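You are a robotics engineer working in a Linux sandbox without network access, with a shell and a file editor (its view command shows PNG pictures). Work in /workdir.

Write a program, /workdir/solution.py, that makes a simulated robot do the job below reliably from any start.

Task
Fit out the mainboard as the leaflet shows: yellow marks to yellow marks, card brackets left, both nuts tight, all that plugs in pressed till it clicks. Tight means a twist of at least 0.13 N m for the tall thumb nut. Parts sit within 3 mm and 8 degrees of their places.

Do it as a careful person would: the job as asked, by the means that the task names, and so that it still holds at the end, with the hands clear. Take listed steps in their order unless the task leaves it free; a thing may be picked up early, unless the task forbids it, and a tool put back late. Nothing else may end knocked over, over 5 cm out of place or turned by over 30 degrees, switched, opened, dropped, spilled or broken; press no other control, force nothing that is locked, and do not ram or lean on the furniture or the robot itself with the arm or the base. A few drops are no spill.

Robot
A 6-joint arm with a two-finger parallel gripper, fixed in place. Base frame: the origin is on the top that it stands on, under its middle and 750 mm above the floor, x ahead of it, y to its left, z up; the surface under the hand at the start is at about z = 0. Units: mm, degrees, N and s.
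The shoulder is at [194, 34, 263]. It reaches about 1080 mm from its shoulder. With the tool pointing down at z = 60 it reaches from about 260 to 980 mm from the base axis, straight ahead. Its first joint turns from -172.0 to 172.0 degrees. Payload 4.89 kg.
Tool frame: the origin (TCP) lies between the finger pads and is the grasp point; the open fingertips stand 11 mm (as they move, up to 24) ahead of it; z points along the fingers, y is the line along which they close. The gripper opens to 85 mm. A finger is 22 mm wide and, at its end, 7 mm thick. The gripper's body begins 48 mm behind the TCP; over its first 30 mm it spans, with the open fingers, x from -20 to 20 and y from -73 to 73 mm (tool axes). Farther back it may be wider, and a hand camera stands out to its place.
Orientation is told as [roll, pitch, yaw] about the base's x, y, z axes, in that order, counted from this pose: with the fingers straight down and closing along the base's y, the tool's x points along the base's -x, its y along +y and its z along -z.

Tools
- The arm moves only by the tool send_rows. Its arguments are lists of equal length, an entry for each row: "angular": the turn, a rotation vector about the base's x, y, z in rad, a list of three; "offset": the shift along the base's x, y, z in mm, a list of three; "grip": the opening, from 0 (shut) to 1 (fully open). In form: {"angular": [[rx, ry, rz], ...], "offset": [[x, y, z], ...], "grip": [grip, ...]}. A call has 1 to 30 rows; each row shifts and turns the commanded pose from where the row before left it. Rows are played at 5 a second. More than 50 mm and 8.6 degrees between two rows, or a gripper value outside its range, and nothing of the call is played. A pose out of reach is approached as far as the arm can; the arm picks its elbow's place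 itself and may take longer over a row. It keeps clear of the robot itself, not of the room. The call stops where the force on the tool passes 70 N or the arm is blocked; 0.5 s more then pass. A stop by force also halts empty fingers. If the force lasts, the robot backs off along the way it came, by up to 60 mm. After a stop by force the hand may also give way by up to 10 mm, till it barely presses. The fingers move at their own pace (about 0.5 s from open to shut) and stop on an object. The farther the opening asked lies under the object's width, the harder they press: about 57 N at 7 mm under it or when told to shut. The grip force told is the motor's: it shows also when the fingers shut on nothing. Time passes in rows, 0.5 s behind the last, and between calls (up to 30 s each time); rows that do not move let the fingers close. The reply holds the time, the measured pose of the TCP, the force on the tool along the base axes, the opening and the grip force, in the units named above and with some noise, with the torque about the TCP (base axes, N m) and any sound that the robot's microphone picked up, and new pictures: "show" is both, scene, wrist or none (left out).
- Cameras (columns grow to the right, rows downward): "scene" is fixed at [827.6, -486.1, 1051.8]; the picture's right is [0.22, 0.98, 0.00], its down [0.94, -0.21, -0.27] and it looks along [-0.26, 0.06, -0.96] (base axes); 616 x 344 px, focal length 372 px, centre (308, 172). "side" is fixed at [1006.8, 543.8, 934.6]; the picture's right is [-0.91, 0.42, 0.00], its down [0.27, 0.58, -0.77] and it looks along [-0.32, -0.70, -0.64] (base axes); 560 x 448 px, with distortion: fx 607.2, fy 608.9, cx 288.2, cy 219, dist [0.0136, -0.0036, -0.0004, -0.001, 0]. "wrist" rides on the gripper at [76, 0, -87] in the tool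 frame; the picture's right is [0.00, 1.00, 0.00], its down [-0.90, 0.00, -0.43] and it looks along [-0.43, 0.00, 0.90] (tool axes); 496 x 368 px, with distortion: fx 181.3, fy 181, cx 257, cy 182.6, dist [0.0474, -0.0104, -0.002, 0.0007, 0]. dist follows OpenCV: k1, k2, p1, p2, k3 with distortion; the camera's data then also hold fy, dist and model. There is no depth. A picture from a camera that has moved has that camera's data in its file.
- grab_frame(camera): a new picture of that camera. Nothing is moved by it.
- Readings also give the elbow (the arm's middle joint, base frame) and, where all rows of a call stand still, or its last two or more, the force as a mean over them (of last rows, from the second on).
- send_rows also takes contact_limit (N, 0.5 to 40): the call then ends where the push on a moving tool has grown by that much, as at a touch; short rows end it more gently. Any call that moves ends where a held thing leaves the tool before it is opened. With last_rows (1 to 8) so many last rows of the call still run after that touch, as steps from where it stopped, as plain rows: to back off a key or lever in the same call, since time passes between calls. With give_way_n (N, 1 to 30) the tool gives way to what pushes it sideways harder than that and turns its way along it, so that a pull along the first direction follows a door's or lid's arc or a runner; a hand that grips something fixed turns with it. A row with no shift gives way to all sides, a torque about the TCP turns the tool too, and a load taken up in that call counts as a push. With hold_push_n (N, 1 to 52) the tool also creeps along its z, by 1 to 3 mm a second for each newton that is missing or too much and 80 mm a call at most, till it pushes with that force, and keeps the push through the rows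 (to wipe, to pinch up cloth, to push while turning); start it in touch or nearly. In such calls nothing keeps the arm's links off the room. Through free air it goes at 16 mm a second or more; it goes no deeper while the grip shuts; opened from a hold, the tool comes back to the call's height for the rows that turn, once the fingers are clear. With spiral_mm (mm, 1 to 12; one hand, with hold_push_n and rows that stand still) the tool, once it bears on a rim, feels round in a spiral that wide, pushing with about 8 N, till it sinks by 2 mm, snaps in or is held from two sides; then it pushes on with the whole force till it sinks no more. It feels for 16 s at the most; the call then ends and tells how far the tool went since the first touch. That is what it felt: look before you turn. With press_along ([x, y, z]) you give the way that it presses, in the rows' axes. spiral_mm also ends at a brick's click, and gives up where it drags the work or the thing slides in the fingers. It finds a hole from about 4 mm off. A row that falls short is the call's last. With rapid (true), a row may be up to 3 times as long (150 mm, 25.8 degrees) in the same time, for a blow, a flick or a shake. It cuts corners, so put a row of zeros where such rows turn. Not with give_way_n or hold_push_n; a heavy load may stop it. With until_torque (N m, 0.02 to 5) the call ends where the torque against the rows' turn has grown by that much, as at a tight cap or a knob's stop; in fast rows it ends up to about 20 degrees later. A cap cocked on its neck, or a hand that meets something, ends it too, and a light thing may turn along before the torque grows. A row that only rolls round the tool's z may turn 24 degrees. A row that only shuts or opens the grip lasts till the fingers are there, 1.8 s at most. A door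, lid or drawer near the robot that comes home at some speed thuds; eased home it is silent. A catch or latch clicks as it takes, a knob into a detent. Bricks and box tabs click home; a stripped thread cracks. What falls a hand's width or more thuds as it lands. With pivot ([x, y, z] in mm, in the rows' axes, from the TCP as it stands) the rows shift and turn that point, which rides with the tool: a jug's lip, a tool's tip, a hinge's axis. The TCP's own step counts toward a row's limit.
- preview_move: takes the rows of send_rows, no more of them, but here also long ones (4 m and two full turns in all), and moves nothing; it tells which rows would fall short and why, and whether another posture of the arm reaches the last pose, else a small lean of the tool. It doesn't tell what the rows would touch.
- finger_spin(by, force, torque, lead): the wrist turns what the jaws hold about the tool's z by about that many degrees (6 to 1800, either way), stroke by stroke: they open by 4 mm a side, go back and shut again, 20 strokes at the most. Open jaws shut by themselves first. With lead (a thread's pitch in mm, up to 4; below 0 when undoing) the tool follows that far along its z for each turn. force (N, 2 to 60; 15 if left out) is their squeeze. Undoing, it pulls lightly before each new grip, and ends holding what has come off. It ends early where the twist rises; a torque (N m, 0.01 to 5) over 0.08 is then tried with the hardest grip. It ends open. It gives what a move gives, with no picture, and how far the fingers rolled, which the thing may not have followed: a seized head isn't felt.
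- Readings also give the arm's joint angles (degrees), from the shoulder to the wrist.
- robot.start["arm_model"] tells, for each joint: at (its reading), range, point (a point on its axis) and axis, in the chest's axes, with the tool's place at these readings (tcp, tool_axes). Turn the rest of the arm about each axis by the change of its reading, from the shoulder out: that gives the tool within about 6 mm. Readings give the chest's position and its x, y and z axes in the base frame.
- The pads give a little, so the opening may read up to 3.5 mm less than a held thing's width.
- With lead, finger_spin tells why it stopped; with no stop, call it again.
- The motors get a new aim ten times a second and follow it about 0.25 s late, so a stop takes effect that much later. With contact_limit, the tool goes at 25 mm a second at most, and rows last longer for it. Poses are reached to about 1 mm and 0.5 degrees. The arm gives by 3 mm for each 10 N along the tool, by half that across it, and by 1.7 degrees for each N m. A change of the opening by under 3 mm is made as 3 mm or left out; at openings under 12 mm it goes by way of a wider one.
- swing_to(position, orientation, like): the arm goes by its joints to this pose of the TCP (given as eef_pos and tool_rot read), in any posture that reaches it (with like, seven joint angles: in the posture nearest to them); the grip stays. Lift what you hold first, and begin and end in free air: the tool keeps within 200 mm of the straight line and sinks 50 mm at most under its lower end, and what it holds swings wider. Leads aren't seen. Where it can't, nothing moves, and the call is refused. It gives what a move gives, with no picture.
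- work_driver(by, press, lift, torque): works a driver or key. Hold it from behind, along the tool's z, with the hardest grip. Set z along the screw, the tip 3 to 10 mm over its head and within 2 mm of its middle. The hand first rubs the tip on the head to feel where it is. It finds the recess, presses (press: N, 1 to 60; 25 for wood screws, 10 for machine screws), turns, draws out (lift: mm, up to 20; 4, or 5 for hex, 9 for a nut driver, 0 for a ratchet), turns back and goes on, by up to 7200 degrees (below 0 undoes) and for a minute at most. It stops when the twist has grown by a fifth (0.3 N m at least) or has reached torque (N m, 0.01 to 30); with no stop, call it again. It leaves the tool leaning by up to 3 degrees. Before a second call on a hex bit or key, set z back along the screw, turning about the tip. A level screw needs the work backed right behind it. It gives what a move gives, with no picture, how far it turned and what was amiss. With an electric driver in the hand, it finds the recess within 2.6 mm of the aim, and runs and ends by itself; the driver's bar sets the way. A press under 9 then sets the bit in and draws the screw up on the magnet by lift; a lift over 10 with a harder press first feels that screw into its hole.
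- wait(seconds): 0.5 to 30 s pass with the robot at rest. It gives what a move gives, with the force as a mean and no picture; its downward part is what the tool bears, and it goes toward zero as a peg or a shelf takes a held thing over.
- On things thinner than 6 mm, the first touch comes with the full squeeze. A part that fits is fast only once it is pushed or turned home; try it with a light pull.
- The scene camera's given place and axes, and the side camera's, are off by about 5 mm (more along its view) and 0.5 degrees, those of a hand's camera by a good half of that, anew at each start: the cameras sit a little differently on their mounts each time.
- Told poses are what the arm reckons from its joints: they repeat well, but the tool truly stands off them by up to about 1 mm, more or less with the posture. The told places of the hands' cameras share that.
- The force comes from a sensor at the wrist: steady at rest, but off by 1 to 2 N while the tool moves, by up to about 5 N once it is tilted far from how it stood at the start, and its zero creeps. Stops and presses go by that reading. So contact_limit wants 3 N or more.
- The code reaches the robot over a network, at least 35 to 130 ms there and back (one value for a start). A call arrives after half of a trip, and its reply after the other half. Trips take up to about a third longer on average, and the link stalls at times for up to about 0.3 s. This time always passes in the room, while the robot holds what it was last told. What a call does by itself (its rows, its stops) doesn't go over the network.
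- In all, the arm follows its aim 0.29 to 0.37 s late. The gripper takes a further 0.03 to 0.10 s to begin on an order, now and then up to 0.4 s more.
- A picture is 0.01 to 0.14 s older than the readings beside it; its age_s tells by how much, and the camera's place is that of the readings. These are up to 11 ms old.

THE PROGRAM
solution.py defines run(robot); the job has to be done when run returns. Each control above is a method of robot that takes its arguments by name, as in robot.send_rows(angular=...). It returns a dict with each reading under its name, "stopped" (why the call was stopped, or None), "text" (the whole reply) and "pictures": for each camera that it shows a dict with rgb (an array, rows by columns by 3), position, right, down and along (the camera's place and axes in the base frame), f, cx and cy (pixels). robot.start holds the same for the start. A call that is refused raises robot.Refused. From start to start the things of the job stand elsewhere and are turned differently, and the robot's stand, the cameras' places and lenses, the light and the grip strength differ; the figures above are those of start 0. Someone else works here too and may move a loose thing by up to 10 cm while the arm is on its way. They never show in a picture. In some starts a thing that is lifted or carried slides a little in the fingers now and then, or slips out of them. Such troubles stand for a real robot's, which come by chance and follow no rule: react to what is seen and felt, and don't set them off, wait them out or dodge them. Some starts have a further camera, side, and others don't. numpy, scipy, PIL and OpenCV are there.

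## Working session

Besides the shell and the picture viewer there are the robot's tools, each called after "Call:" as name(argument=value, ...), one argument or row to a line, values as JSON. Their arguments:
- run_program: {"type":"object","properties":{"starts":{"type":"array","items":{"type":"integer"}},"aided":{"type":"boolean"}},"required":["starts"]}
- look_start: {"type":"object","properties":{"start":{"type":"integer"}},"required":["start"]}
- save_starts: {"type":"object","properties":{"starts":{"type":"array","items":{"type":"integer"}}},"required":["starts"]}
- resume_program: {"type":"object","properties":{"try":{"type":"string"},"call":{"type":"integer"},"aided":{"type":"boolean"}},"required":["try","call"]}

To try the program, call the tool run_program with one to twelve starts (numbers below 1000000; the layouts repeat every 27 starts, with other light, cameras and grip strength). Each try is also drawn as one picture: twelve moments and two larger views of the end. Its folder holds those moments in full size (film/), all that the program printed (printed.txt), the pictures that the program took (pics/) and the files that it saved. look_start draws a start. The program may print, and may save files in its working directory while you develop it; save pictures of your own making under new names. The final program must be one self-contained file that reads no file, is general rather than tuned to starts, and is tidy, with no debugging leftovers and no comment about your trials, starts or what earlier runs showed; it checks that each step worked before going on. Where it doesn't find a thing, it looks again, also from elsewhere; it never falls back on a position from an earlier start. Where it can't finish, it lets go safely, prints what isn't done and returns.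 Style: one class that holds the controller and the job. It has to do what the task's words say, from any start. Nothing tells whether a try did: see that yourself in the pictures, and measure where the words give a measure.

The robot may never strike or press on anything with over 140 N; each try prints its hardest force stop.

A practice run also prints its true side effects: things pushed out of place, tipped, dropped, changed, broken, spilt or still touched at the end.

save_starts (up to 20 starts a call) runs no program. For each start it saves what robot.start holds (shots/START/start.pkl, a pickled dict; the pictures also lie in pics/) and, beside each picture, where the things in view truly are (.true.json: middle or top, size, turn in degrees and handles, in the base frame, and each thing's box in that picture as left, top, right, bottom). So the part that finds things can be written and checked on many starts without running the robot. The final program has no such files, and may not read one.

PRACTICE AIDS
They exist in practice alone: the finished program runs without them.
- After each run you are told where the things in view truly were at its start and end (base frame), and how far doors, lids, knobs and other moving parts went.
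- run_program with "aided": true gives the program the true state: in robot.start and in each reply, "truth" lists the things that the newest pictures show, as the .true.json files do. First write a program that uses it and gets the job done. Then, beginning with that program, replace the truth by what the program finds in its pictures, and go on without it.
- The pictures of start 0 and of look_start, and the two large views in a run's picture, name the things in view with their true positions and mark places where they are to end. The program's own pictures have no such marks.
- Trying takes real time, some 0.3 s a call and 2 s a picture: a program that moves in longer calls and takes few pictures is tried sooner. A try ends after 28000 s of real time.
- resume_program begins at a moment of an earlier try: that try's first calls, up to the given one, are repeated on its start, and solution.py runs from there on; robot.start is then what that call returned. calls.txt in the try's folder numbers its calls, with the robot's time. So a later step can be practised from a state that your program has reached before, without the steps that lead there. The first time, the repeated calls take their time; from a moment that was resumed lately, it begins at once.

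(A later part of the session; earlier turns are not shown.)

```bash
cd /workdir && cat src/c_finding.py src/d_grips.py
```

```text
# ---------------------------------------------------------------- finding things

# Each tint's hue and how far it may stray (degrees), and its ranges of saturation and brightness.
TINTS = {
    "mat": (203, 14, (0.15, 0.48), (0.33, 2)),
    "wood": (34, 10, (0.20, 0.56), (0.40, 2)),
    "pink": (352, 24, (0.08, 0.42), (0.36, 2)),
    "blue": (220, 16, (0.42, 2), (0.20, 2)),
    "yellow": (50, 13, (0.20, 2), (0.50, 2)),
    "green": (138, 30, (0.16, 2), (0.15, 2)),
    "red": (3, 12, (0.42, 2), (0.25, 2)),
    "orange": (26, 14, (0.44, 2), (0.35, 2)),
    "copper": (36, 24, (0.15, 2), (0.08, 2)),
    "teal": (178, 16, (0.22, 2), (0.15, 2)),
    "white": (0, 360, (-1, 0.14), (0.52, 2)),
    "dark": (0, 360, (-1, 0.45), (-1, 0.46)),
}
COLOURS = {"mat": (143, 183, 205), "pink": (243, 206, 210), "green": (125, 175, 145),
           "wood": (207, 172, 120), "white": (225, 225, 220), "yellow": (240, 215, 120), None: (140, 142, 142)}
DIRECTIONS = 8
MAP_PITCH = 2.5
SURE = 0.45
LOOSE = [2, 2, 2, 12, 12, 12]


def within(values, low, high, softness):
    return np.clip(np.minimum(values - low, high - values) / softness + 0.5, 0, 1)


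def tint_map(view, tint):
    """How well each pixel has a tint. What is none of the backgrounds counts as metal."""
    if tint not in view.cache:
        if tint == "metal":
            found = 1 - np.max([tint_map(view, name) for name in ("mat", "wood", "pink")], 0)
        else:
            smooth = cv2.GaussianBlur(view.image, (0, 0), 0.6) / 255
            hue, saturation, brightness = cv2.split(cv2.cvtColor(smooth, cv2.COLOR_RGB2HSV))
            middle, stray, saturations, brightnesses = TINTS[tint]
            found = (within(wrap(hue - middle), -stray, stray, 8)
                     * within(saturation, *saturations, 0.07)
                     * within(brightness, *brightnesses, 0.14))
        view.cache[tint] = found.astype(np.float32)
    return view.cache[tint]


def edge_maps(view):
    """For each direction, how much more than is usual nearby an edge faces that way at a pixel."""
    if "edges" not in view.cache:
        smooth = cv2.GaussianBlur(view.image, (0, 0), 0.7)
        dx, dy = (cv2.Sobel(smooth, cv2.CV_32F, k, 1 - k) / 8 for k in (1, 0))
        xx, xy, yy = (dx * dx).sum(-1), (dx * dy).sum(-1), (dy * dy).sum(-1)
        power = xx + yy + 1e-6
        crest = power / (power + 30) * power / ndimage.maximum_filter(power, 3)
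        maps = []
        for angle in np.arange(DIRECTIONS) * np.pi / DIRECTIONS:
            cos, sin = float(np.cos(angle)), float(np.sin(angle))
            facing = crest * ((xx * cos * cos + 2 * xy * cos * sin + yy * sin * sin) / power) ** 3
            maps.append(cv2.GaussianBlur(facing, (0, 0), 0.6) - 0.6 * cv2.blur(facing, (13, 13)))
        view.cache["edges"] = np.vstack(maps)
    return view.cache["edges"]


def match(view, model, middle, reach, pitch):
    """The likeliest flat pose of a large model within reach of a point, by its colours alone."""
    def chroma(image):
        return np.float32(image / (image.sum(-1, keepdims=True) + 30))

    def square(half):
        steps = np.arange(-int(half / pitch), int(half / pitch) + 1) * pitch
        return np.stack(np.meshgrid(steps, steps, [0.0]), -1)[:, :, 0]

    grid = square(model.radius) + model.middle
    drawing, covered = np.zeros(grid.shape), np.zeros(grid.shape[:2], bool)
    for solid in sorted(model.solids, key=lambda solid: solid.middle[2] + solid.half[2]):
        grid[..., 2] = solid.middle[2]
        inside = distance([solid], grid) < 0
        drawing[inside], covered[inside] = COLOURS[solid.tint], True
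    drawing = (chroma(drawing) - chroma(drawing)[covered].mean(0)) * covered[..., None]
    pixels = project(view, ground := square(reach + model.radius) + middle)
    picture = chroma(sample(cv2.GaussianBlur(view.image, (0, 0), 1), pixels))
    picture[~framed(view, pixels)] = np.median(chroma(view.image), (0, 1))
    best, half = Record(score=-1.0), len(grid) // 2
    for yaw in np.arange(0, 360, 3.0):
        spin = cv2.getRotationMatrix2D((half, half), -yaw, 1)
        turned, mask = (cv2.warpAffine(np.float32(layer), spin, grid.shape[:2])
                        for layer in (drawing, covered))
        scores = cv2.matchTemplate(picture - picture.mean((0, 1)), turned, cv2.TM_CCOEFF_NORMED,
                                   mask=np.uint8(mask > 0.5))
        scores[~(np.abs(scores) < 1)] = 0
        row, column = np.unravel_index(scores.argmax(), scores.shape)
        if scores[row, column] > best.score:
            pose = place(*ground[row + half, column + half], yaw) @ shift(*-model.middle[:2])
            best = Record(pose=pose, score=float(scores[row, column]))
    return best


def calibrate(views, board):
    """The board's pose and the hand camera's offset from its told place, from views all round.

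    The board is taken to lie level, at the height given.
    """
    def moved(values):
        return nudged(board, np.r_[values[:2], 0, 0, 0, values[2]]), nudged(np.eye(4), values[3:])

    def misses(values):
        pose, mount = moved(values)
        return np.concatenate(
            [np.linalg.solve(fit.spread, difference(
                fit.pose @ centring, view.pose @ inverse(view.told @ mount) @ pose @ centring))
             for view, fit in zip(views, fits)] + [values[3:] / (4, 4, 4, 0.3, 0.3, 0.3)])

    centring, values = shift(*BOARD.middle), np.zeros(9)
    for reach in ((10, 7, 5, 3), (5, 3), (3, 2), (1.5,)):
        pose, mount = moved(values)
        for view in views:
            view.pose = view.told @ mount
        fits = [fit_edges([view], BOARD, pose, [5, 5, 3, 1, 1, 2], reach) for view in views]
        values = optimize.least_squares(misses, values).x
    pose, mount = moved(values)
    for view in views:
        view.pose = view.told @ mount
    return Record(pose=pose, mount=mount, score=min(fit.score for fit in fits))


def paint(view, model, pose, others=()):
    """Points spread over the model as it shows, each one's solid, and -1 for those just around."""
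    corners = project(view, carry(pose, model.corners))
    size = view.image.shape[1::-1]
    low, high = np.clip(corners.min(0), 0, size), np.clip(corners.max(0), 0, size)
    if corners.min() < -5000:
        low, high = np.zeros(2), np.array(size)
    pitch = max(np.sqrt(np.prod(high - low + 2) / (8 * model.radius + 60)), 1.0)
    margin = 3 * pitch
    grid = np.stack(np.meshgrid(*(np.arange(a - margin, b + margin, pitch)
                                  for a, b in zip(low, high))), -1)
    back = inverse(pose)
    eye, rays = carry(back, view.pose[:3, 3]), sight(view, grid) @ pose[:3, :3]
    depth, owner = np.full(len(rays), np.inf), np.full(len(rays), -2)
    for number, solid in enumerate(model.solids):
        starts = np.broadcast_to(eye - solid.middle, rays.shape)
        enter, leave = crossing(solid.round, solid.half, starts, rays)
        if solid.bore is not None:
            free_from, free_to = crossing(solid.round, np.r_[solid.bore, 1e4], starts, rays)
            enter = np.where((free_from < enter) & (enter < free_to), free_to, enter)
        hit = (enter < leave) & (enter < depth)
        depth[hit], owner[hit] = enter[hit], number
    inside = (owner >= 0).reshape(grid.shape[:2])
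    gap = ndimage.distance_transform_edt(~inside).ravel()
    around = (gap * pitch > 1.2) & (gap < 2.9)
    depth[around], owner[around] = length(eye - model.middle), -1
    points = carry(pose, eye + rays[owner > -2] * depth[owner > -2, None])
    seen = in_sight(view, points, others)
    return points[seen], owner[owner > -2][seen]


def lattice(across, step, heights=(0,)):
    """Level shifts of up to a distance, at some heights."""
    steps = np.arange(-int(across / step), int(across / step) + 1) * step
    grid = np.stack(np.meshgrid(steps, steps, heights), -1).reshape(-1, 3)
    return grid[length(grid[:, :2]) <= across + 1e-6]


def likeness(views, model, pose, shifts=np.zeros((1, 3)), others=()):
    """How well the pictures' edges and their colours bear out the model, for each shift of it."""
    def shifted(view, points):
        moves = pixel_rates(view, points).reshape(-1, 3) @ shifts.T
        pixels = project(view, points)[:, None] + moves.reshape(-1, 2, len(shifts)).swapaxes(1, 2)
        return np.clip(pixels, 0, np.subtract(view.image.shape[1::-1], 1))

    edge_sum, edge_share = np.zeros(len(shifts)), 10.0
    tints = {solid.tint for solid in model.solids} - {None}
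    inside, around = {tint: [] for tint in tints}, {tint: [] for tint in tints}
    for view in views:
        edges = visible_edges(view, model, pose, others)
        if len(edges) < 4:
            continue
        points, _, normals, shares = drawn(view, edges[::len(edges) // 400 + 1], pose)
        layers = np.round(np.arctan2(normals[:, 1], normals[:, 0]) / np.pi * DIRECTIONS) % DIRECTIONS
        pixels = shifted(view, points)
        pixels[..., 1] += layers[:, None] * len(view.image)
        edge_sum += shares @ sample(edge_maps(view), pixels)
        edge_share += shares.sum()
        points, owners = paint(view, model, pose, others)
        pixels = shifted(view, points)
        for tint in tints:
            numbers = [n for n, solid in enumerate(model.solids) if solid.tint == tint]
            inside[tint].append(sample(tint_map(view, tint), pixels[np.isin(owners, numbers)]))
            around[tint].append(sample(tint_map(view, tint), pixels[owners == -1]))
    colour_sum, colour_share = np.zeros(len(shifts)), 2.0
    for tint in tints:
        if inside[tint]:
            on, off = np.vstack(inside[tint]), np.vstack(around[tint])
            share = np.sqrt(len(on))
            colour_sum += share * (on.sum(0) / max(len(on), 1) - 0.7 * off.sum(0) / max(len(off), 1))
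            colour_share += share
    return edge_sum / edge_share, colour_sum / colour_share


def search(views, model, poses, shifts, doubt, others=(), keep=4):
    """The best fit among the poses, each tried with all the shifts and the best few refined."""
    others = in_the_way(views, others, carry(poses[0], model.middle), model.radius)
    found = []
    for pose in poses:
        edges, colours = likeness(views, model, pose, shifts, others)
        scores = edges + colours / 2
        found.append((scores.max(), shift(*shifts[scores.argmax()]) @ pose))
    fits = []
    for _, pose in sorted(found, key=lambda entry: -entry[0])[:keep]:
        fit = fit_edges(views, model, pose, doubt, (3, 2, 1.5), others)
        fit.edges, fit.colours = np.ravel(likeness(views, model, fit.pose, others=others))
        fit.merit = min((fit.score + fit.edges + fit.colours / 2) / 2, 0.15 + 1.2 * fit.colours)
        fits.append(fit)
    return max(fits, key=lambda fit: fit.merit)


def resting_poses(kind, spot):
    """Turns in which a part may have come to rest, each with its lowest point level with a spot."""
    model = kind.model
    period = 360 / kind.ways if kind.ways else 1
    step = np.clip(320 / model.radius, 5, 22.5)
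    turns = [turn("z", yaw) @ turn("y", pitch) for pitch in (0, 180)[:2 - kind.flips]
             for yaw in np.arange(0, period, step)]
    if model.half[2] > 0.6 * model.half[:2].min():
        rolls = [roll for roll in np.arange(0, period, 90)
                 if model.half[int(roll % 180 / 90)] < 2 * model.half[:2].min()]
        turns += [turn("z", yaw) @ turn("y", pitch) @ turn("z", roll)
                  for yaw in np.arange(0, 180 if kind.flips else 360, step)
                  for pitch in (90, 68, 112) for roll in rolls]
    turns = [rotation @ shift(*-model.middle) for rotation in turns]
    return [shift(*spot - UP * carry(pose, model.corners)[:, 2].min()) @ pose for pose in turns]


def upright(kind, pose):
    """Of the poses that look alike for a part that has no right way up, the one with z upward."""
    if kind.flips and pose[2, 2] < 0:
        return pose @ shift(z=2 * kind.model.middle[2]) @ turn("x", 180)
    return pose


def nearest(views, point, count):
    """Those of the views that show a point best."""
    showing = [view for view in views if in_sight(view, point[None])[0]]
    ranked = sorted(showing, key=lambda view: length(view.pose[:3, 3] - point))
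    return [view for view in ranked[:count] if unit(view.pose[:3, 3] - point)[2] > 0.6]


def oddness(colours, surface):
    """How little each colour looks like those on a surface near it, shadows allowed for."""
    total = colours.sum(-1, keepdims=True) + 30
    looks = np.float32(np.concatenate([colours / total / 0.035, np.log(total) / 0.6], -1))
    usual = overall = np.median(looks[surface], 0)
    for _ in range(2):
        plain = np.float32(surface & (length(looks - usual) < 1.2))
        usual = ((cv2.GaussianBlur(looks * plain[..., None], (0, 0), 8) + 0.02 * overall)
                 / (cv2.GaussianBlur(plain, (0, 0), 8)[..., None] + 0.02))
    return np.clip(2 * length(looks - usual) - 1, 0, 1)


def odd_map(views, mat, board, others):
    """A grid over table, mat, holders and board, and how far the views show unknown things there."""
    steps = np.arange(-560, 560, MAP_PITCH), np.arange(-252, 180, MAP_PITCH)
    grid = np.stack(np.meshgrid(*steps, [HOLDER_LEVEL + 0.1]), -1)[:, :, 0]
    on_holder = distance(SLABS.solids, grid) < 0.5
    on_board = np.abs(carry(inverse(board) @ mat, grid)[..., :2]).max(-1) < BOARD.solids[1].half[0]
    grid[on_board, 2] = CARD_LEVEL + 3
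    points = carry(mat, grid)
    votes, weights = np.zeros(on_board.shape), np.zeros(on_board.shape)
    for view in views:
        rays = unit(grid - carry(inverse(mat), view.pose[:3, 3]))
        ground = grid - rays * grid[..., 2:] / rays[..., 2:]
        beyond = (np.abs(ground - MAT.middle) - MAT.half)[..., :2]
        seen = (rays[..., 2] < -0.76) & ((beyond[..., 1] < -1) | (ground[..., 1] > 0))
        seen[seen] = in_sight(view, points[seen], others)
        if not seen.any():
            continue
        window = ndimage.find_objects(seen.astype(int))[0]
        seen, off_mat = seen[window], beyond[window].max(-1) > 0
        colours, odd = sample(view.image, project(view, points[window])), np.ones(seen.shape)
        bare = ~on_holder[window] & ~on_board[window]
        for surface in (on_holder[window], on_board[window], bare & off_mat, bare & ~off_mat):
            if (surface & seen).sum() > 60:
                near = ndimage.binary_dilation(surface, iterations=2)
                odd[near] = np.minimum(odd, oddness(colours, surface & seen))[near]
            else:
                seen &= ~surface
        weight = ndimage.binary_erosion(seen) * rays[window][..., 2] ** 8
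        votes[window] += weight * ndimage.grey_opening(odd * seen, 3)
        weights[window] += weight
    points[..., 2] = np.where(on_board, board[2, 3] + MAT_THICKNESS, mat[2, 3])
    return points, votes / (weights + 0.03) * np.where(on_board, 0.3, np.where(on_holder, 0.6, 1))


def odd_spots(points, odd, size):
    """The places on such a grid that may hold a thing of a size, the likeliest first."""
    strength = ndimage.gaussian_filter(odd, max(0.3 * size, 3.5) / MAP_PITCH)
    peaks = (strength == ndimage.maximum_filter(strength, 7)) & (strength > 0.12)
    return points[peaks][np.argsort(-strength[peaks])]


# ---------------------------------------------------------------- grips

FINGER_GAP = 4.0
HOVER = 35.0
STEEPEST = 56.0


def finger_corners(width):
    return np.array([(11 * side, 0, fingertip(width)) for side in PAIR])


def pad_area(model, grip, width):
    """How much of the less covered pad lies on the part, with the tool at a pose in its axes."""
    x, z = np.meshgrid(np.arange(-10.5, 11), fingertip(width) - np.arange(0.5, 30))
    pads = [np.stack([x, np.full(x.shape, side * (width / 2 - 0.6)), z], -1) for side in PAIR]
    return min((distance(model.solids, carry(grip, pad)) < 0).sum() for pad in pads)


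def pinches(part, purpose):
    """Tool poses, in a part's axes, that suit both how it lies and how it is to be put down.

    Each comes with the part's axis that will then point up. The fingers lean about their closing
    line, and their corners keep off the ground at both ends of the move.
    """
    kind, corners, up = part.kind, part.model.corners, part.pose[2, :3]
    for angle, width, *middle in kind.pinches:
        for yaw in heading(up) + np.arange(0, 360, 15) if angle is None else (angle, angle + 180):
            frame = place(*middle, yaw)
            if abs(frame[:3, 1] @ up) > 0.35:
                continue
            for top in [UP] if purpose != "lay" else [side * frame[:3, 0] for side in PAIR]:
                floor = {"mount": kind.reach, "stand": 1 - 4 * kind.flips,
                         "lay": (corners @ top).min() - 3}[purpose]
                for tilt in range(-180, 180, 5):
                    pose = frame @ aimed(0, tilt) @ shift(z=12 - fingertip(width))
                    first, last = np.degrees(np.arccos(np.clip(-pose[:3, 2] @ np.c_[up, top], -1, 1)))
                    most = STEEPEST if purpose != "mount" else 1 if kind is NUT else 26
                    if first > STEEPEST or last > most:
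                        continue
                    for axis, level in ((top, floor), (up, (corners @ up).min() + min(1.3, kind.reach))):
                        low = (carry(pose, finger_corners(width)) @ axis).min()
                        pose = shift(*axis * max(level - low, 0)) @ pose
                    cost = (first / 40) ** 2 + (last / 40) ** 2 + last / 6 * (purpose == "mount")
                    yield Record(pose=pose, width=width, top=top, merit=-cost)
```

```bash
cd /workdir && cat src/e_motion.py src/f_seeing.py
```

```text
# ---------------------------------------------------------------- the controller and the job


class Setback(Exception):
    """A step did not go as planned."""


class MainboardJob:
    """Drives the arm, keeps track of what lies where, and works through the leaflet."""

    def __init__(self, robot):
        self.robot = robot
        self.base = np.add(robot.start["chest position"], robot.start["arm_model"]["point"][0])
        self.opening = FULL_OPENING
        self.mount = np.eye(4)
        self.gain = np.ones(3)
        self.mat = shift(z=MAT_THICKNESS)
        self.board = Record(model=BOARD, pose=None)
        self.fixtures = []
        self.parts = []
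        self.held = None
        self.note(robot.start)

    # ------------------------------------------------------------ moving

    def note(self, reading):
        self.tool = shift(*reading["eef_pos"]) @ turn("xyz", reading["tool_rot"]) @ aimed(0)
        self.width = reading["grip_width"]
        self.force = np.array(reading["wrist_force"])
        return reading

    def follow(self, poses, rest=0, **options):
        """Sends the tool through the poses, a row for each, and ends at the first stop."""
        poses = [self.tool] + list(poses)
        steps = [difference(a, b) for a, b in zip(poses, poses[1:])] + [np.zeros(6)] * rest
        for first in range(0, len(steps), 30):
            rows = np.array(steps[first:first + 30])
            reading = self.note(self.robot.send_rows(
                angular=np.radians(rows[:, 3:]).tolist(), offset=rows[:, :3].tolist(),
                grip=[self.opening / FULL_OPENING] * len(rows), **options))
            if reading["stopped"]:
                break
        return reading

    def line(self, start, end, pace=45.0, behind=0.0):
        """Poses on the way from start to end, turning the way round that the last joint allows.

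        What goes in a straight line is the point that far behind the TCP.
        """
        first, last = posture(self.base, start), posture(self.base, end)
        spin = np.r_[np.zeros(5), (last.swing - last.roll) - (first.swing - first.roll)]
        start, end = start @ shift(z=-behind), end @ shift(z=-behind)
        rest = difference(start, nudged(end, -spin))
        for count in counting(int(max(length(rest[:3]) / pace, abs(spin[5]) / 8.2)) + 1):
            poses = [nudged(nudged(start, rest * k / count), spin * k / count) @ shift(z=behind)
                     for k in range(count + 1)]
            rows = np.array([difference(a, b) for a, b in zip(poses, poses[1:])])
            if length(rows[:, :3]).max() <= pace and length(rows[:, 3:]).max() <= 8.2:
                return poses[1:]

    def glide(self, goal, pace=45.0, **options):
        return self.follow(self.line(self.tool, goal, pace), **options)

    def settle(self, goal, tolerance=0.2):
        for _ in range(3):
            miss = difference(self.tool, goal)
            if length(miss[:3]) < tolerance and length(miss[3:]) < tolerance:
                break
            self.glide(goal, rest=1)

    def set_opening(self, opening, rest=2):
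        self.opening = float(np.clip(opening, 0, FULL_OPENING))
        return self.follow([], rest=rest)

    def lower(self, goal, force):
        """Goes toward a pose by feel, and tells whether something was met on the way."""
        return bool(self.glide(goal, 2.0, contact_limit=force)["stopped"])

    def clearance(self, points, skip=None, reach=30.0):
        """The least distance from the points to the table or to anything on it."""
        least = points[:, 2].min() - (self.mat[2, 3] - MAT_THICKNESS)
        for thing in self.fixtures + self.parts:
            if thing is not skip and thing is not self.held and thing.pose is not None:
                local = carry(inverse(thing.pose), points)
                model = thing.model
                near = (np.abs(local - model.middle) < model.half + reach).all(1)
                if near.any():
                    least = min(least, distance(model.solids, local[near]).min())
        return least

    def room_for(self, tool, opening, skip=None, spare=13):
        """The clearance of hand and arm with the tool at a pose; negative if it can't get there."""
        arm = posture(self.base, tool)
        if arm.spare < spare:
            return -1.0
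        return min(self.clearance(carry(tool, hand(round(opening)).skin), skip),
                   self.clearance(arm.spine, reach=90) - 50)

    def is_open(self, path):
        """Whether the hand, with what it holds, passes along the poses well clear of everything."""
        for tool in path:
            if self.room_for(tool, self.opening, spare=4) < 12:
                return False
            if self.held and self.clearance(carry(tool @ self.held.in_hand, self.held.model.skin)) < 12:
                return False
        return True

    def travel(self, goal):
        """Goes up, over and down to a pose in free air, no higher than it has to."""
        start = self.tool
        path = self.line(start, goal, 35, HAND_LENGTH)
        if not self.is_open(path[:-1]):
            lowest = max(start[2, 3], goal[2, 3])
            for height in lowest + np.r_[0, 25, 50, 80, 120, 170, 230, 300]:
                corners = [self.lifted(start, height), self.lifted(goal, height)]
                across = [corners[0]] + self.line(*corners, 40, HAND_LENGTH) + [corners[1]]
                if self.is_open(across):
                    break
            else:
                raise Setback("no free way there")
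            path = self.line(start, corners[0]) + across + self.line(corners[1], goal)
        if self.follow(path, rest=1)["stopped"]:
            raise Setback("the move was stopped")

    def lifted(self, tool, height):
        """The pose raised to a height, and drawn in as far as the arm needs for that."""
        raised = shift(z=height - tool[2, 3]) @ tool
        inward = unit((self.base - tool[:3, 3]) * (1, 1, 0))
        for way in range(0, 200, 10):
            if posture(self.base, shift(*inward * way) @ raised).spare > 8:
                return shift(*inward * way) @ raised
        return raised

    # ------------------------------------------------------------ looking

    def look(self):
        """A picture from the hand camera, with the arm at rest."""
        reading = self.follow([], rest=1, show="wrist")
        view = make_view(reading["pictures"]["wrist"], self.gain)
        view.told, view.tool = view.pose, self.tool
        view.pose = view.told @ self.mount
        view.blockers = [Record(model=hand(round(self.width)), pose=self.tool)]
        return view

    def look_at(self, point, height, slant=0.0, yaw=None, sideways=0.0):
        """Looks at a point from a height above it, slanting that far off the vertical."""
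        yaw = heading(-self.tool[:3, 0]) if yaw is None else yaw
        choices = [(abs(swing) / 60 + abs(tilt) / 10 + rise / 25, swing, tilt, rise)
                   for swing in range(-180, 180, 30) for tilt in (0, 12, -12, 24, -24, 36)
                   for rise in (0, 25, 50, 100)]
        for _, swing, tilt, rise in sorted(choices):
            tool = aimed(yaw + swing, tilt)
            aside = np.tan(np.radians(np.clip(slant, tilt - 8, tilt + 34)))
            eye = point + (height + rise) * carry(turn("z", yaw + swing), (-aside, sideways, 1))
            tool[:3, 3] = eye - carry(tool, CAMERA_SPOT)
            if self.room_for(tool, self.opening) > 14:
                self.travel(tool)
                return self.look()
        raise Setback("no place to look from")

    def others(self, part=None):
        """Everything but the part that may stand in the way of a look."""
        return [thing for thing in self.fixtures + self.parts
                if thing is not part and thing.pose is not None and thing.model is not LEAFLET_SPACE]

    def furnish(self, mat):
        self.mat = mat
        self.fixtures = ([Record(model=LEAFLET_SPACE, pose=mat @ LEAFLET_FOOT), self.board]
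                         + [Record(model=model, pose=mat) for model in [MAT] + HOLDERS])

    def find_mat(self):
        """Finds the mat roughly with the fixed camera, or else by looking all round."""
        self.glide(self.lifted(self.tool, 380))
        view = make_view(self.robot.start["pictures"]["scene"])
        for bearing in (0, -45, 45, 90, None):
            found = match(view, BENCH, UP * MAT_THICKNESS, 950, 12)
            if found.score > 0.55:
                return self.furnish(found.pose)
            if bearing is not None:
                self.travel(turn("z", bearing) @ shift(560, 0, 480) @ aimed(180, -25))
                view = self.look()
        raise Setback("the mat was not found")

    def find_board(self):
        """Finds the holders and the board from high up, and takes the mat's blue as a colour gauge."""
        for x, y in ((0, -40), (150, -120), (-150, 0)):
            view = self.look_at(carry(self.mat, (x, y, 0)), 450, 10, heading(-self.mat[:3, 1]))
            gain = COLOURS["mat"] / np.median(sample(view.image, project(view, carry(
                self.mat, [(x, y, 0) for x in (-430, -180, 180, 420) for y in range(-200, 140, 20)]))), 0)
            self.gain, view.image = self.gain * gain, np.float32(view.image * gain)
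            turns = [turn("z", yaw) for yaw in (0, -1.5, 1.5)]
            doubt = [4, 4, 0.01, 0.01, 0.01, 1]
            slabs = search([view], SLABS, [self.mat @ t for t in turns], lattice(40, 3), doubt)
            rough = match(view, BOARD, carry(slabs.pose, UP * CARD_LEVEL), 160, 4).pose
            turns += [turn("z", yaw) @ t for yaw in (90, 180, 270) for t in turns]
            board = search([view], BOARD, [rough @ t for t in turns], lattice(14, 2), doubt)
            if min(slabs.merit, board.merit) > 0.3:
                self.board.pose = board.pose
                return self.furnish(slabs.pose)
        raise Setback("the board was not found")

    def feel_level(self):
        """Touches a bare spot of the board to learn how high everything lies."""
        spot = carry(self.board.pose, (0, -80, fingertip(0)))
        tool = shift(*spot) @ aimed(heading(-self.tool[:3, 0]))
        self.opening = 0.0
        self.travel(shift(z=14) @ tool)
        if not self.lower(shift(z=-8) @ tool, 4):
            raise Setback("the board was not felt")
        error = shift(z=self.tool[2, 3] - spot[2])
        self.glide(shift(z=40) @ tool)
        self.board.pose = error @ self.board.pose
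        self.furnish(error @ self.mat)

    def survey(self):
        """Pictures of the whole mat, from a height that clears all that may be on it."""
        self.opening = FULL_OPENING
        return [self.look_at(carry(self.mat, (x, y, 0)), 250, 0, heading(-self.mat[:3, 1]))
                for number, x in enumerate((470, 290, 110, -120, -330))
                for y in (125, -65, -255)[::1 if number % 2 else -1]]

    def get_bearings(self):
        self.find_mat()
        self.find_board()
        self.feel_level()
        self.opening = FULL_OPENING
        middle = self.board.pose[:3, 3]
        around = [self.look_at(middle, 165, 12, heading(self.mat[:3, 0]) - yaw)
                  for yaw in (0, 90, 180, 270)]
        views = self.survey()
        found = calibrate(around + nearest(views, middle, 4), self.board.pose)
        if found.score < 0.4:
            raise Setback("the hand camera could not be calibrated")
        self.mount, self.board.pose = found.mount, found.pose
        for view in views:
            view.pose = view.told @ self.mount
        self.furnish(fit_edges(views, SLABS, self.mat, [4, 4, 0.01, 0.01, 0.01, 1], (5, 3, 2)).pose)
        for kind in LEAFLET_ORDER:
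            homes = [self.mat @ home for home in kind.homes] or [None] * len(kind.seats)
            self.parts += [Record(kind=kind, model=kind.model, pose=home, seat=None, done=False)
                           for home in homes]
        self.take_stock(views)

    def take_stock(self, views):
        """Checks that the loose parts lie where expected, and looks for those that don't."""
        loose = [part for part in self.parts if part.seat is None]
        for part in loose:
            if part.pose is not None and (near := nearest(views, centre(part), 3)):
                fit = search(near, part.model, [part.pose], lattice(6, 1.5), [2, 2, 1, 2, 2, 3],
                             self.others(part))
                part.pose = fit.pose if fit.merit > SURE else None
        for kind in sorted(LEAFLET_ORDER, key=lambda kind: -kind.model.radius):
            if lost := [part for part in loose if part.kind is kind and part.pose is None]:
                self.look_for(lost, views)

    def look_for(self, lost, views):
        """Searches the views for parts of one kind, wherever they show something unknown."""
        kind, others = lost[0].kind, self.others()
        shifts = lattice(min(4 + 0.4 * kind.model.radius, 24), 2, (-MAT_THICKNESS, 0, HOLDER_LEVEL))
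        spots = odd_spots(*odd_map(views, self.mat, self.board.pose, others), kind.model.radius)
        fits = []
        for spot in spots[:16]:
            near = nearest(views, spot, 3)
            if near and sum(fit.merit > SURE + 0.1 for fit in fits) < len(lost):
                fit = search(near, kind.model, resting_poses(kind, spot), shifts, LOOSE, others, 6)
                if fit.merit > SURE - 0.1 and self.rests(kind.model, fit.pose):
                    fits.append(fit)
        for fit in sorted(fits, key=lambda fit: -fit.merit)[:len(lost) + 3]:
            if lost and self.rests(kind.model, fit.pose) and self.inspect(lost[-1], fit.pose):
                lost.pop()

    def rests(self, model, pose, skip=None):
        """Whether a part would neither hover nor stick in anything."""
        points, back = carry(pose, model.skin), inverse(pose)
        overlaps = any(distance(model.solids, carry(back @ part.pose, part.model.skin)).min() < -3
                       for part in self.parts if part is not skip and part.pose is not None)
        return (not overlaps and self.clearance(points + 3.5 * UP, skip) > -1.8
                and self.clearance(points, skip) < 3.5)

    def inspect(self, part, pose):
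        """Looks closely at where a part seems to lie, and tells whether it does."""
        part.pose, model = pose, part.model
        middle = centre(part)
        self.opening = FULL_OPENING
        views = [self.look_at(middle, 135 + model.radius / 2, slant, sideways=sideways)
                 for slant, sideways in ((0, 0.45), (28, 0), (0, -0.45))]
        others = self.others(part)
        rolls = np.arange(0, 360 / max(part.kind.ways, 1), 15 if part.kind is BEEPER else 90)
        poses = [pose @ turn("z", roll) for roll in (rolls if part.kind.ways else [0])]
        fit = search(views, model, poses, lattice(4, 1, (-2, 0, 2)), LOOSE, others, len(poses))
        if fit.merit < SURE + 0.1:
            foot = middle * (1, 1, 0) + UP * carry(pose, model.corners)[:, 2].min()
            afresh = search(views, model, resting_poses(part.kind, foot),
                            lattice(10, 1.5, (-3, 0, 3)), LOOSE, others, 6)
            fit = max(fit, afresh, key=lambda fit: fit.merit)
        found = fit.merit > SURE and self.rests(model, fit.pose, part)
        part.pose = upright(part.kind, fit.pose) if found else None
        return found
```

```bash
cd /workdir && cat src/g_handling.py hook.py x2.py dev.py lg.py
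```

```text
    # ------------------------------------------------------------ planning

    def grips(self, part, purpose):
        """Ways to take a part as it lies, the best first, to mount, stand or lay it."""
        found = []
        for grip in pinches(part, purpose):
            for rise in (0, 1.5, 3, 5, 8):
                raised = shift(*rise * part.pose[2, :3]) @ grip.pose
                tool = part.pose @ raised
                room = min(self.room_for(tool, opening, part)
                           for opening in (grip.width, grip.width + 2 * FINGER_GAP))
                if room > 0.8 or room == -1:
                    break
            area = pad_area(part.model, raised, grip.width)
            if room > 0.8 and area > 8 and posture(self.base, shift(z=HOVER) @ tool).spare > 8:
                swing = abs(posture(self.base, tool).roll - posture(self.base, self.tool).roll)
                grip.pose = raised
                grip.merit += min(room, 4) + min(area, 60) / 12 - swing / 400
                found.append(grip)
        return sorted(found, key=lambda grip: -grip.merit)

    def best_plan(self, part, grips, goals):
        """The best pair of a grip and one of the goals, as poses of the part, that go with it."""
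        best = None
        for grip in grips:
            for goal in goals(grip):
                if best and best.merit >= grip.merit + goal.merit - 0.05:
                    break
                tool = goal.pose @ grip.pose
                room = min(self.room_for(tool, opening, part)
                           for opening in (grip.width, grip.width + 2 * FINGER_GAP))
                merit = grip.merit + goal.merit + min(room - goal.room, 0)
                if (room > 0.4 and posture(self.base, shift(z=HOVER) @ tool).spare > 8
                        and abs(posture(self.base, tool).roll) < goal.roll
                        and (best is None or merit > best.merit)):
                    best = Record(grip=grip, goal=goal, merit=merit)
        return best

    def plan_mounting(self, part):
        kind = part.kind
        taken = [other.seat for other in self.parts if other.kind is kind and other.seat is not None]
        seat = next(seat for seat in kind.seats
                    if all(length(seat[:3, 3] - other[:3, 3]) > 5 for other in taken))
        seats = [seat @ turn("z", yaw) for yaw in np.arange(0, 360, 360 / (kind.ways or 12))]
        goals = [Record(pose=shift(z=kind.proud) @ self.board.pose @ seat, seat=seat, merit=0, room=kind.room,
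                        roll=100 if kind is NUT else 160) for seat in seats]
        return self.best_plan(part, self.grips(part, "mount"), lambda grip: goals)

    def plan_setting_down(self, part, purpose):
        """A plan to leave the part standing or lying on a free spot of the mat."""
        spots = []
        for x in range(-420, 421, 20):
            for y in range(-200, 121, 20):
                spot = carry(self.mat, (x, y, 0))
                free = min(self.clearance(spot[None] + z * UP, part, 90) / z for z in (30, 60))
                low = min(self.clearance(spot + UP * 9 + offset, part, 20)
                          for offset in [lattice(part.model.radius + 22, 6)])
                if low > 8.5:
                    spots.append((3 * free - length(spot - centre(part)) / 250, spot))
        spots = sorted(spots, key=lambda entry: -entry[0])[:8]

        def goals(grip):
            level = np.eye(4)
            level[:3, :3] = Rotation.align_vectors([UP], [grip.top])[0].as_matrix()
            level = level @ shift(*-part.model.middle)
            low = min(carry(level, part.model.corners)[:, 2].min(),
                      carry(level @ grip.pose, finger_corners(grip.width))[:, 2].min() - 1)
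            return [Record(pose=place(*spot - low * UP, yaw) @ level, seat=None, merit=merit, room=1,
                           roll=160) for merit, spot in spots for yaw in range(0, 360, 30)]

        return self.best_plan(part, self.grips(part, purpose)[:12], goals)

    # ------------------------------------------------------------ handling

    def pick(self, part, grip):
        """Takes a part, after a last look at it from between the fingers."""
        self.opening = min(grip.width + 2 * FINGER_GAP + 22, FULL_OPENING)
        self.travel(shift(z=HOVER) @ part.pose @ grip.pose)
        fit = search([self.look()], part.model, [part.pose], lattice(2, 0.5),
                     [1, 1, 0.3, 0.5, 0.5, 1.5], self.others(part))
        if fit.merit < SURE - 0.05:
            raise Setback("it is not where it was")
        if not part.kind.ways:
            fit.pose = fit.pose @ turn("z", -heading((inverse(part.pose) @ fit.pose)[:3, 0]))
        part.pose = fit.pose
        tool = part.pose @ grip.pose
        self.opening = grip.width + 2 * FINGER_GAP
        self.glide(shift(z=HOVER - 5) @ tool, rest=2)
        self.settle(shift(z=HOVER - 5) @ tool)
        if self.lower(tool, 8):
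            raise Setback("the fingers met something")
        self.settle(tool)
        self.set_opening(grip.width - part.kind.squeeze, rest=4)
        if not -4 < self.width - grip.width < 2:
            raise Setback("the grip has the wrong width")
        self.held, part.in_hand = part, inverse(grip.pose)
        if self.glide(shift(z=HOVER) @ tool, 15)["stopped"]:
            raise Setback("it did not come up")

    def release(self, width):
        self.set_opening(width + 2 * FINGER_GAP, rest=3)
        part, self.held = self.held, None
        part.pose = self.tool @ part.in_hand

    def rise(self):
        self.glide(self.lifted(self.tool, self.tool[2, 3] + HOVER), 15)

    def look_in_hand(self):
        """Measures how the held part sits in the fingers, and returns the view."""
        part, view = self.held, self.look()
        doubt = np.kron(np.eye(2), self.tool[:3, :3]) * [0.8, 0.3, 0.4, 0.5, 1.5, 0.7]
        fit = fit_edges([view], part.model, self.tool @ part.in_hand, doubt, (3, 2, 1.5),
                        self.others(part))
        part.pose, part.in_hand = fit.pose, inverse(self.tool) @ fit.pose
        return view

    def set_down(self, part, plan):
        self.travel(shift(z=HOVER - 10) @ plan.goal.pose @ plan.grip.pose)
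        self.look_in_hand()
        tool = plan.goal.pose @ inverse(part.in_hand)
        self.glide(shift(z=8) @ tool, 10, rest=1)
        self.lower(shift(z=-1) @ tool, 3.5)
        self.release(plan.grip.width)
        self.rise()
        if not self.inspect(part, part.pose):
            raise Setback("it did not stay where it was put")

    def mount_part(self, part, plan):
        kind, seat = part.kind, plan.goal.seat
        self.travel(shift(z=kind.mouth + 14) @ self.board.pose @ seat @ plan.grip.pose)
        view = self.look_in_hand()
        board = fit_edges([view], BOARD, self.board.pose, [1.5, 1.5, 0.3, 0.1, 0.1, 0.4], (4, 2, 1.5),
                          self.parts_about())
        if board.score < 0.4:
            raise Setback("the board is not where it was")
        tool = board.pose @ seat @ inverse(part.in_hand)
        self.glide(shift(z=kind.mouth + 4) @ tool, 10, rest=1)
        self.settle(shift(z=kind.mouth + 4) @ tool)
        self.seat_part(part, tool)
        self.release(plan.grip.width)
        part.seat, part.pose = seat, self.board.pose @ seat
        self.rise()

    def parts_about(self):
        return [part for part in self.parts if part.pose is not None]

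    def seat_part(self, part, tool):
        self.lower(shift(z=-4) @ tool, 5)

    # ------------------------------------------------------------ the job

    def fit_part(self, part):
        for _ in range(6):
            plan = (self.plan_mounting(part) or self.plan_setting_down(part, "stand")
                    or self.plan_setting_down(part, "lay"))
            if plan is None:
                raise Setback("no way to take it")
            self.pick(part, plan.grip)
            if plan.goal.seat is not None:
                return self.mount_part(part, plan)
            self.set_down(part, plan)
# dev only: records views, logs fits and stops, keeps the job's state for resuming
import pickle, time, json, os, traceback
VIEWS=[]; T0=time.time(); LOGF=open('log.txt','w'); CALLS=[0]
def L(*a):
    print(f'[{CALLS[0]}]',*a,file=LOGF,flush=True)
def desc(T): return f"{np.round(T[:3,3],2)} yaw {heading(T[:3,0]):.1f} lean {lean(T):.1f}"
def dd(a,b): return np.round(difference(a,b),2).tolist()
np.set_printoptions(suppress=True,linewidth=200)
def mname(m): return ([k.name for k in LEAFLET_ORDER if k.model is m]+['board' if m is BOARD else 'other'])[0]
class Spy:
    def __init__(s,r): s.r=r; s.start=r.start; s.Refused=r.Refused
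    def __getattr__(s,n):
        def call(**k):
            CALLS[0]+=1; r=getattr(s.r,n)(**k)
            o={a:b for a,b in k.items() if a not in('angular','offset','grip','show')}
            extra={a:b for a,b in r.items() if a not in s.start and a not in('stopped','text','pictures','truth')}
            if 'eef_pos' in r and (o or r.get('stopped') or 'sound' in r['text'].lower()):
                L(n,o,'->',r.get('stopped'),r['eef_pos'],'F',r['wrist_force'],'T',r['ft_torque'],'w',r['grip_width'],r['grip_force'],extra)
            if 'truth' in r: s.truth=r['truth']
            s.last=r
            return r
        return call
_look=MainboardJob.look
def _hooked(self):
    v=_look(self); VIEWS.append(dict(tag=getattr(self,'tag',''),told=v.told,pose=v.pose,tool=v.tool,width=self.width,focal=v.focal,centre=v.centre,distortion=v.distortion,image=cv2.imencode('.png',np.clip(v.image,0,255).astype(np.uint8))[1],call=CALLS[0],poses=[p.pose for p in self.parts],board=self.board.pose,mat=self.mat)); v.number=len(VIEWS)-1
    return v
MainboardJob.look=_hooked
FITS=[]; DEPTH=[0]
_search,_fit=search,fit_edges
def _logfit(w,views,model,start,f):
    ns=[getattr(v,'number',-1) for v in views]; FITS.append(dict(kind=mname(model),views=ns,pose=f.pose,start=start,score=f.score,merit=getattr(f,'merit',None),who=w))
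    L(' ',w,len(FITS)-1,mname(model),'v',ns[:4],f'score {f.score:.2f} seen {f.seen:.0f}',f'merit {f.merit:.2f} e{f.edges:.2f} c{f.colours:.2f}' if hasattr(f,'merit') else '',dd(start@shift(*model.middle),f.pose@shift(*model.middle)),f'lean {lean(f.pose):.1f}')
def search(views,model,poses,*a,**k):
    DEPTH[0]+=1
    try: f=_search(views,model,poses,*a,**k)
    finally: DEPTH[0]-=1
    if not DEPTH[0]: _logfit('search',views,model,poses[0],f)
    return f
def fit_edges(views,model,pose,*a,**k):
    f=_fit(views,model,pose,*a,**k)
    if not DEPTH[0]: _logfit('fit',views,model,pose,f)
    return f
_cal=calibrate
def calibrate(*a):
    DEPTH[0]+=1; c=_cal(*a); DEPTH[0]-=1; L('calibrated',round(c.score,2),dd(np.eye(4),c.mount),desc(c.pose)); return c
def _trace(name,show):
    f=getattr(MainboardJob,name)
    def g(self,*a,**k):
        L('>',name,show(self,*a,**k)); return f(self,*a,**k)
    setattr(MainboardJob,name,g)
_trace('pick',lambda j,p,g:f'{p.kind.name} at {carry(inverse(j.mat),centre(p)).round(1)} lean {lean(p.pose):.0f} tilt {180-lean(p.pose@g.pose):.0f} area {pad_area(p.model,g.pose,g.width)}')
_trace('set_down',lambda j,p,pl:f'at {carry(inverse(j.mat),pl.goal.pose[:3,3]).round(1)} lean {lean(pl.goal.pose):.0f} w {j.width}')
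_trace('mount_part',lambda j,p,pl:f'tilt {180-lean(pl.goal.pose@pl.grip.pose):.0f} w {j.width}')
_trace('inspect',lambda j,p,P:f'{p.kind.name} at {carry(inverse(j.mat)@P,p.model.middle).round(1)} lean {lean(P):.0f}')
_init=Setback.__init__
def _sb(self,*a): L('SETBACK',*a); _init(self,*a)
Setback.__init__=_sb
def save_state(j):
    d={k:v for k,v in j.__dict__.items() if k not in('robot','parts','fixtures','board','held','tool','width','force')}
    d['_parts']=[{k:v for k,v in p.__dict__.items() if k not in('kind','model')}|{'name':p.kind.name} for p in j.parts]; d['_board']=j.board.pose
    os.makedirs('states',exist_ok=True); pickle.dump(d,open(f'states/{CALLS[0]}.pkl','wb')); L('STATE',CALLS[0],f'{time.time()-T0:.0f}s')
def load_state(j,f):
    d=pickle.load(open(f,'rb')); K={k.name:k for k in LEAFLET_ORDER}; CALLS[0]=int(os.path.basename(f)[:-4])
    j.parts=[Record(kind=K[p['name']],model=K[p['name']].model,**{k:v for k,v in p.items() if k!='name'}) for p in d.pop('_parts')]; j.board.pose=d.pop('_board'); j.__dict__.update(d); j.furnish(j.mat)
def save_views(extra=None):
    pickle.dump(dict(views=VIEWS,extra=extra,fits=FITS),open('views.pkl','wb'))
def seat_part(self, part, tool):
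    H=lambda: round(self.tool[2,3]-tool[2,3],2)
    met=self.lower(shift(z=-4) @ tool, 5); L('   contact',met,'height',H(),dd(tool,self.tool)); L(self.robot.last['text'][-300:] if part.kind is PROCESSOR else '')
    if part.kind is NUT:
        for k in range(4):
            r=self.note(self.robot.finger_spin(by=1080,force=15,torque=0.2,lead=1.0)); L('   spin height',H(),r['text'])
            if r['stopped']: break
        return
    if H()>max(part.kind.mouth-1.5,1.5) and part.kind is not CELL:
        r=self.follow([],rest=5,hold_push_n=12,spiral_mm=3,press_along=[0,0,-1]); L('   spiral height',H(),dd(tool,self.tool),r['text'])
    if part.kind is CELL:
        return
    for f in (10,20,35,50) if part.kind.clicks else (10,):
        r=self.follow([],rest=8,hold_push_n=f,press_along=[0,0,-1]); L('   push',f,'height',H(),dd(tool,self.tool))
        if 'click' in r['text']: L(r['text']); break
    self.glide(shift(z=-0.15*self.force[2]*-1)@self.tool if False else self.tool)
MainboardJob.seat_part=seat_part
def run(robot):
    j=MainboardJob(Spy(robot))
    try:
        j.get_bearings(); L('lost',[p.kind.name for p in j.parts if p.pose is None])
        for p in j.parts:
            save_state(j); L('=====',p.kind.name)
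            if p.pose is None: continue
            try: j.fit_part(p)
            except Setback:
                if j.held: j.release(j.width)
                j.opening=max(j.opening,j.width+6); j.rise()
    except Exception: L(traceback.format_exc()); print(traceback.format_exc())
    finally: save_views()
"offline helpers on top of src/"
import glob, pickle, sys, time
exec(compile(''.join(open(f).read() for f in sorted(glob.glob('/workdir/src/*.py'))),'/workdir/solution.py','exec'))
mkview=make_view
def overlay(view,items,t=None,half=None,size=480,gamma=.8,others=()):
    if t is None: m,P=items[0]; t=carry(P,m.middle); half=half or m.radius*1.15+3
    t=np.array(t,float)
    uv=project(view,t); d=(t-view.pose[:3,3])@view.pose[:3,2]; s=size/(2*half*view.focal[0]/d)
    M=np.array([[s,0,size/2-s*uv[0]],[0,s,size/2-s*uv[1]]])
    im=cv2.warpAffine(view.image,M,(size,size),flags=cv2.INTER_CUBIC); im=(255*(np.clip(im,0,255)/255)**gamma).astype(np.uint8)
    for k,(m,P) in enumerate(items):
        e=visible_edges(view,m,P,others)
        for q in project(view,carry(P,e[:,:3])):
            q=(q-uv)*s+size/2
            if np.abs(q).max()<5000: cv2.circle(im,(int(q[0]*8),int(q[1]*8)),10 if size>300 else 6,[(255,0,255),(255,0,0),(0,255,255)][k%3],-1,cv2.LINE_AA,3)
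    return im
def grid(ims,n,name):
    ims=list(ims)
    while len(ims)%n: ims.append(ims[0]*0)
    cv2.imwrite(name,np.vstack([np.hstack(ims[i:i+n]) for i in range(0,len(ims),n)])[...,::-1])
def label(im,t,y=16):
    im=np.ascontiguousarray(im); cv2.putText(im,str(t),(4,y),0,.5,(0,0,0),3); cv2.putText(im,str(t),(4,y),0,.5,(255,255,0),1); return im
def desc(T): 
    return f"{np.round(T[:3,3],2)} yaw {heading(T[:3,0]):.1f} lean {lean(T):.1f}"
def load(d):
    o=pickle.load(open(f'/workdir/runs/{d}/views.pkl','rb')); V=[]
    for n,v in enumerate(o['views']):
        r=Record(**v); r.image=cv2.imdecode(r.image,1).astype(np.float32); r.blockers=[Record(model=hand(round(r.width)),pose=r.tool)]; r.number=n; r.cache={}; V.append(r)
    globals()['FITS']=o.get('fits'); return V,o['extra']
u8=lambda v:np.clip(v.image,0,255).astype(np.uint8)
SURVEYS=['008_start1','008_start3','008_start10']+[f'009_start{s}' for s in (0,5,12,13,17,20,25,31,34,14)]
T=lambda m,p:Record(model=m,pose=p)

def ortho(v,P,x0,x1,y0,y1,z,res=.25,tick=10):
    g=np.stack(np.meshgrid(np.arange(x0,x1,res),np.arange(y1,y0,-res),[float(z)]),-1)[:,:,0]
    im=np.clip(sample(v.image,project(v,carry(P,g)),cv2.INTER_CUBIC),0,255); im=np.ascontiguousarray((255*(im/255)**.8).astype(np.uint8))
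    for x in np.arange(np.ceil(x0/tick)*tick,x1,tick):
        c=int((x-x0)/res); cv2.line(im,(c,0),(c,6),(255,0,255)); cv2.putText(im,f'{x:.0f}',(c-10,18),0,.33,(255,0,255))
    for y in np.arange(np.ceil(y0/tick)*tick,y1,tick):
        c=int((y1-y)/res); cv2.line(im,(0,c),(6,c),(255,0,255)); cv2.putText(im,f'{y:.0f}',(8,c+4),0,.33,(255,0,255))
    return im
import sys,re
txt=open(f'runs/{sys.argv[1]}/log.txt').read()
if len(sys.argv)>2:
    a=int(sys.argv[2]); b=int(sys.argv[3]) if len(sys.argv)>3 else 99999
else: a,b=0,99999
n=0
for l in txt.split('\n'):
    m=re.match(r'\[(\d+)\]',l)
    if m: n=int(m.group(1))
    elif re.match(r'(eef_pos|tool_rot|wrist_f|mean f|ft_t|grip_|joint|elbow|chest|clock)',l): continue
    if not a<=n<=b or not l.strip(): continue
    l=re.sub(r"""["']joints allow[^\]]*\],? ?""",'',l); l=re.sub(r"'stopped in row \d+': (\".*?\"|'.*?')",'',l); l=re.sub(r'; the commanded pose[^\[]*',' ',l)
    l=l.replace('the force on the tool changed by as much as was asked','touch').replace('send_rows ','').replace(", 'press_along': [0, 0, -1]",'').replace("'",'').replace('stopped in ','').replace(' {}','').replace(', ',',')
    if 'contact_limit: 8} -> None' in l: continue
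    print(l[:230])
```

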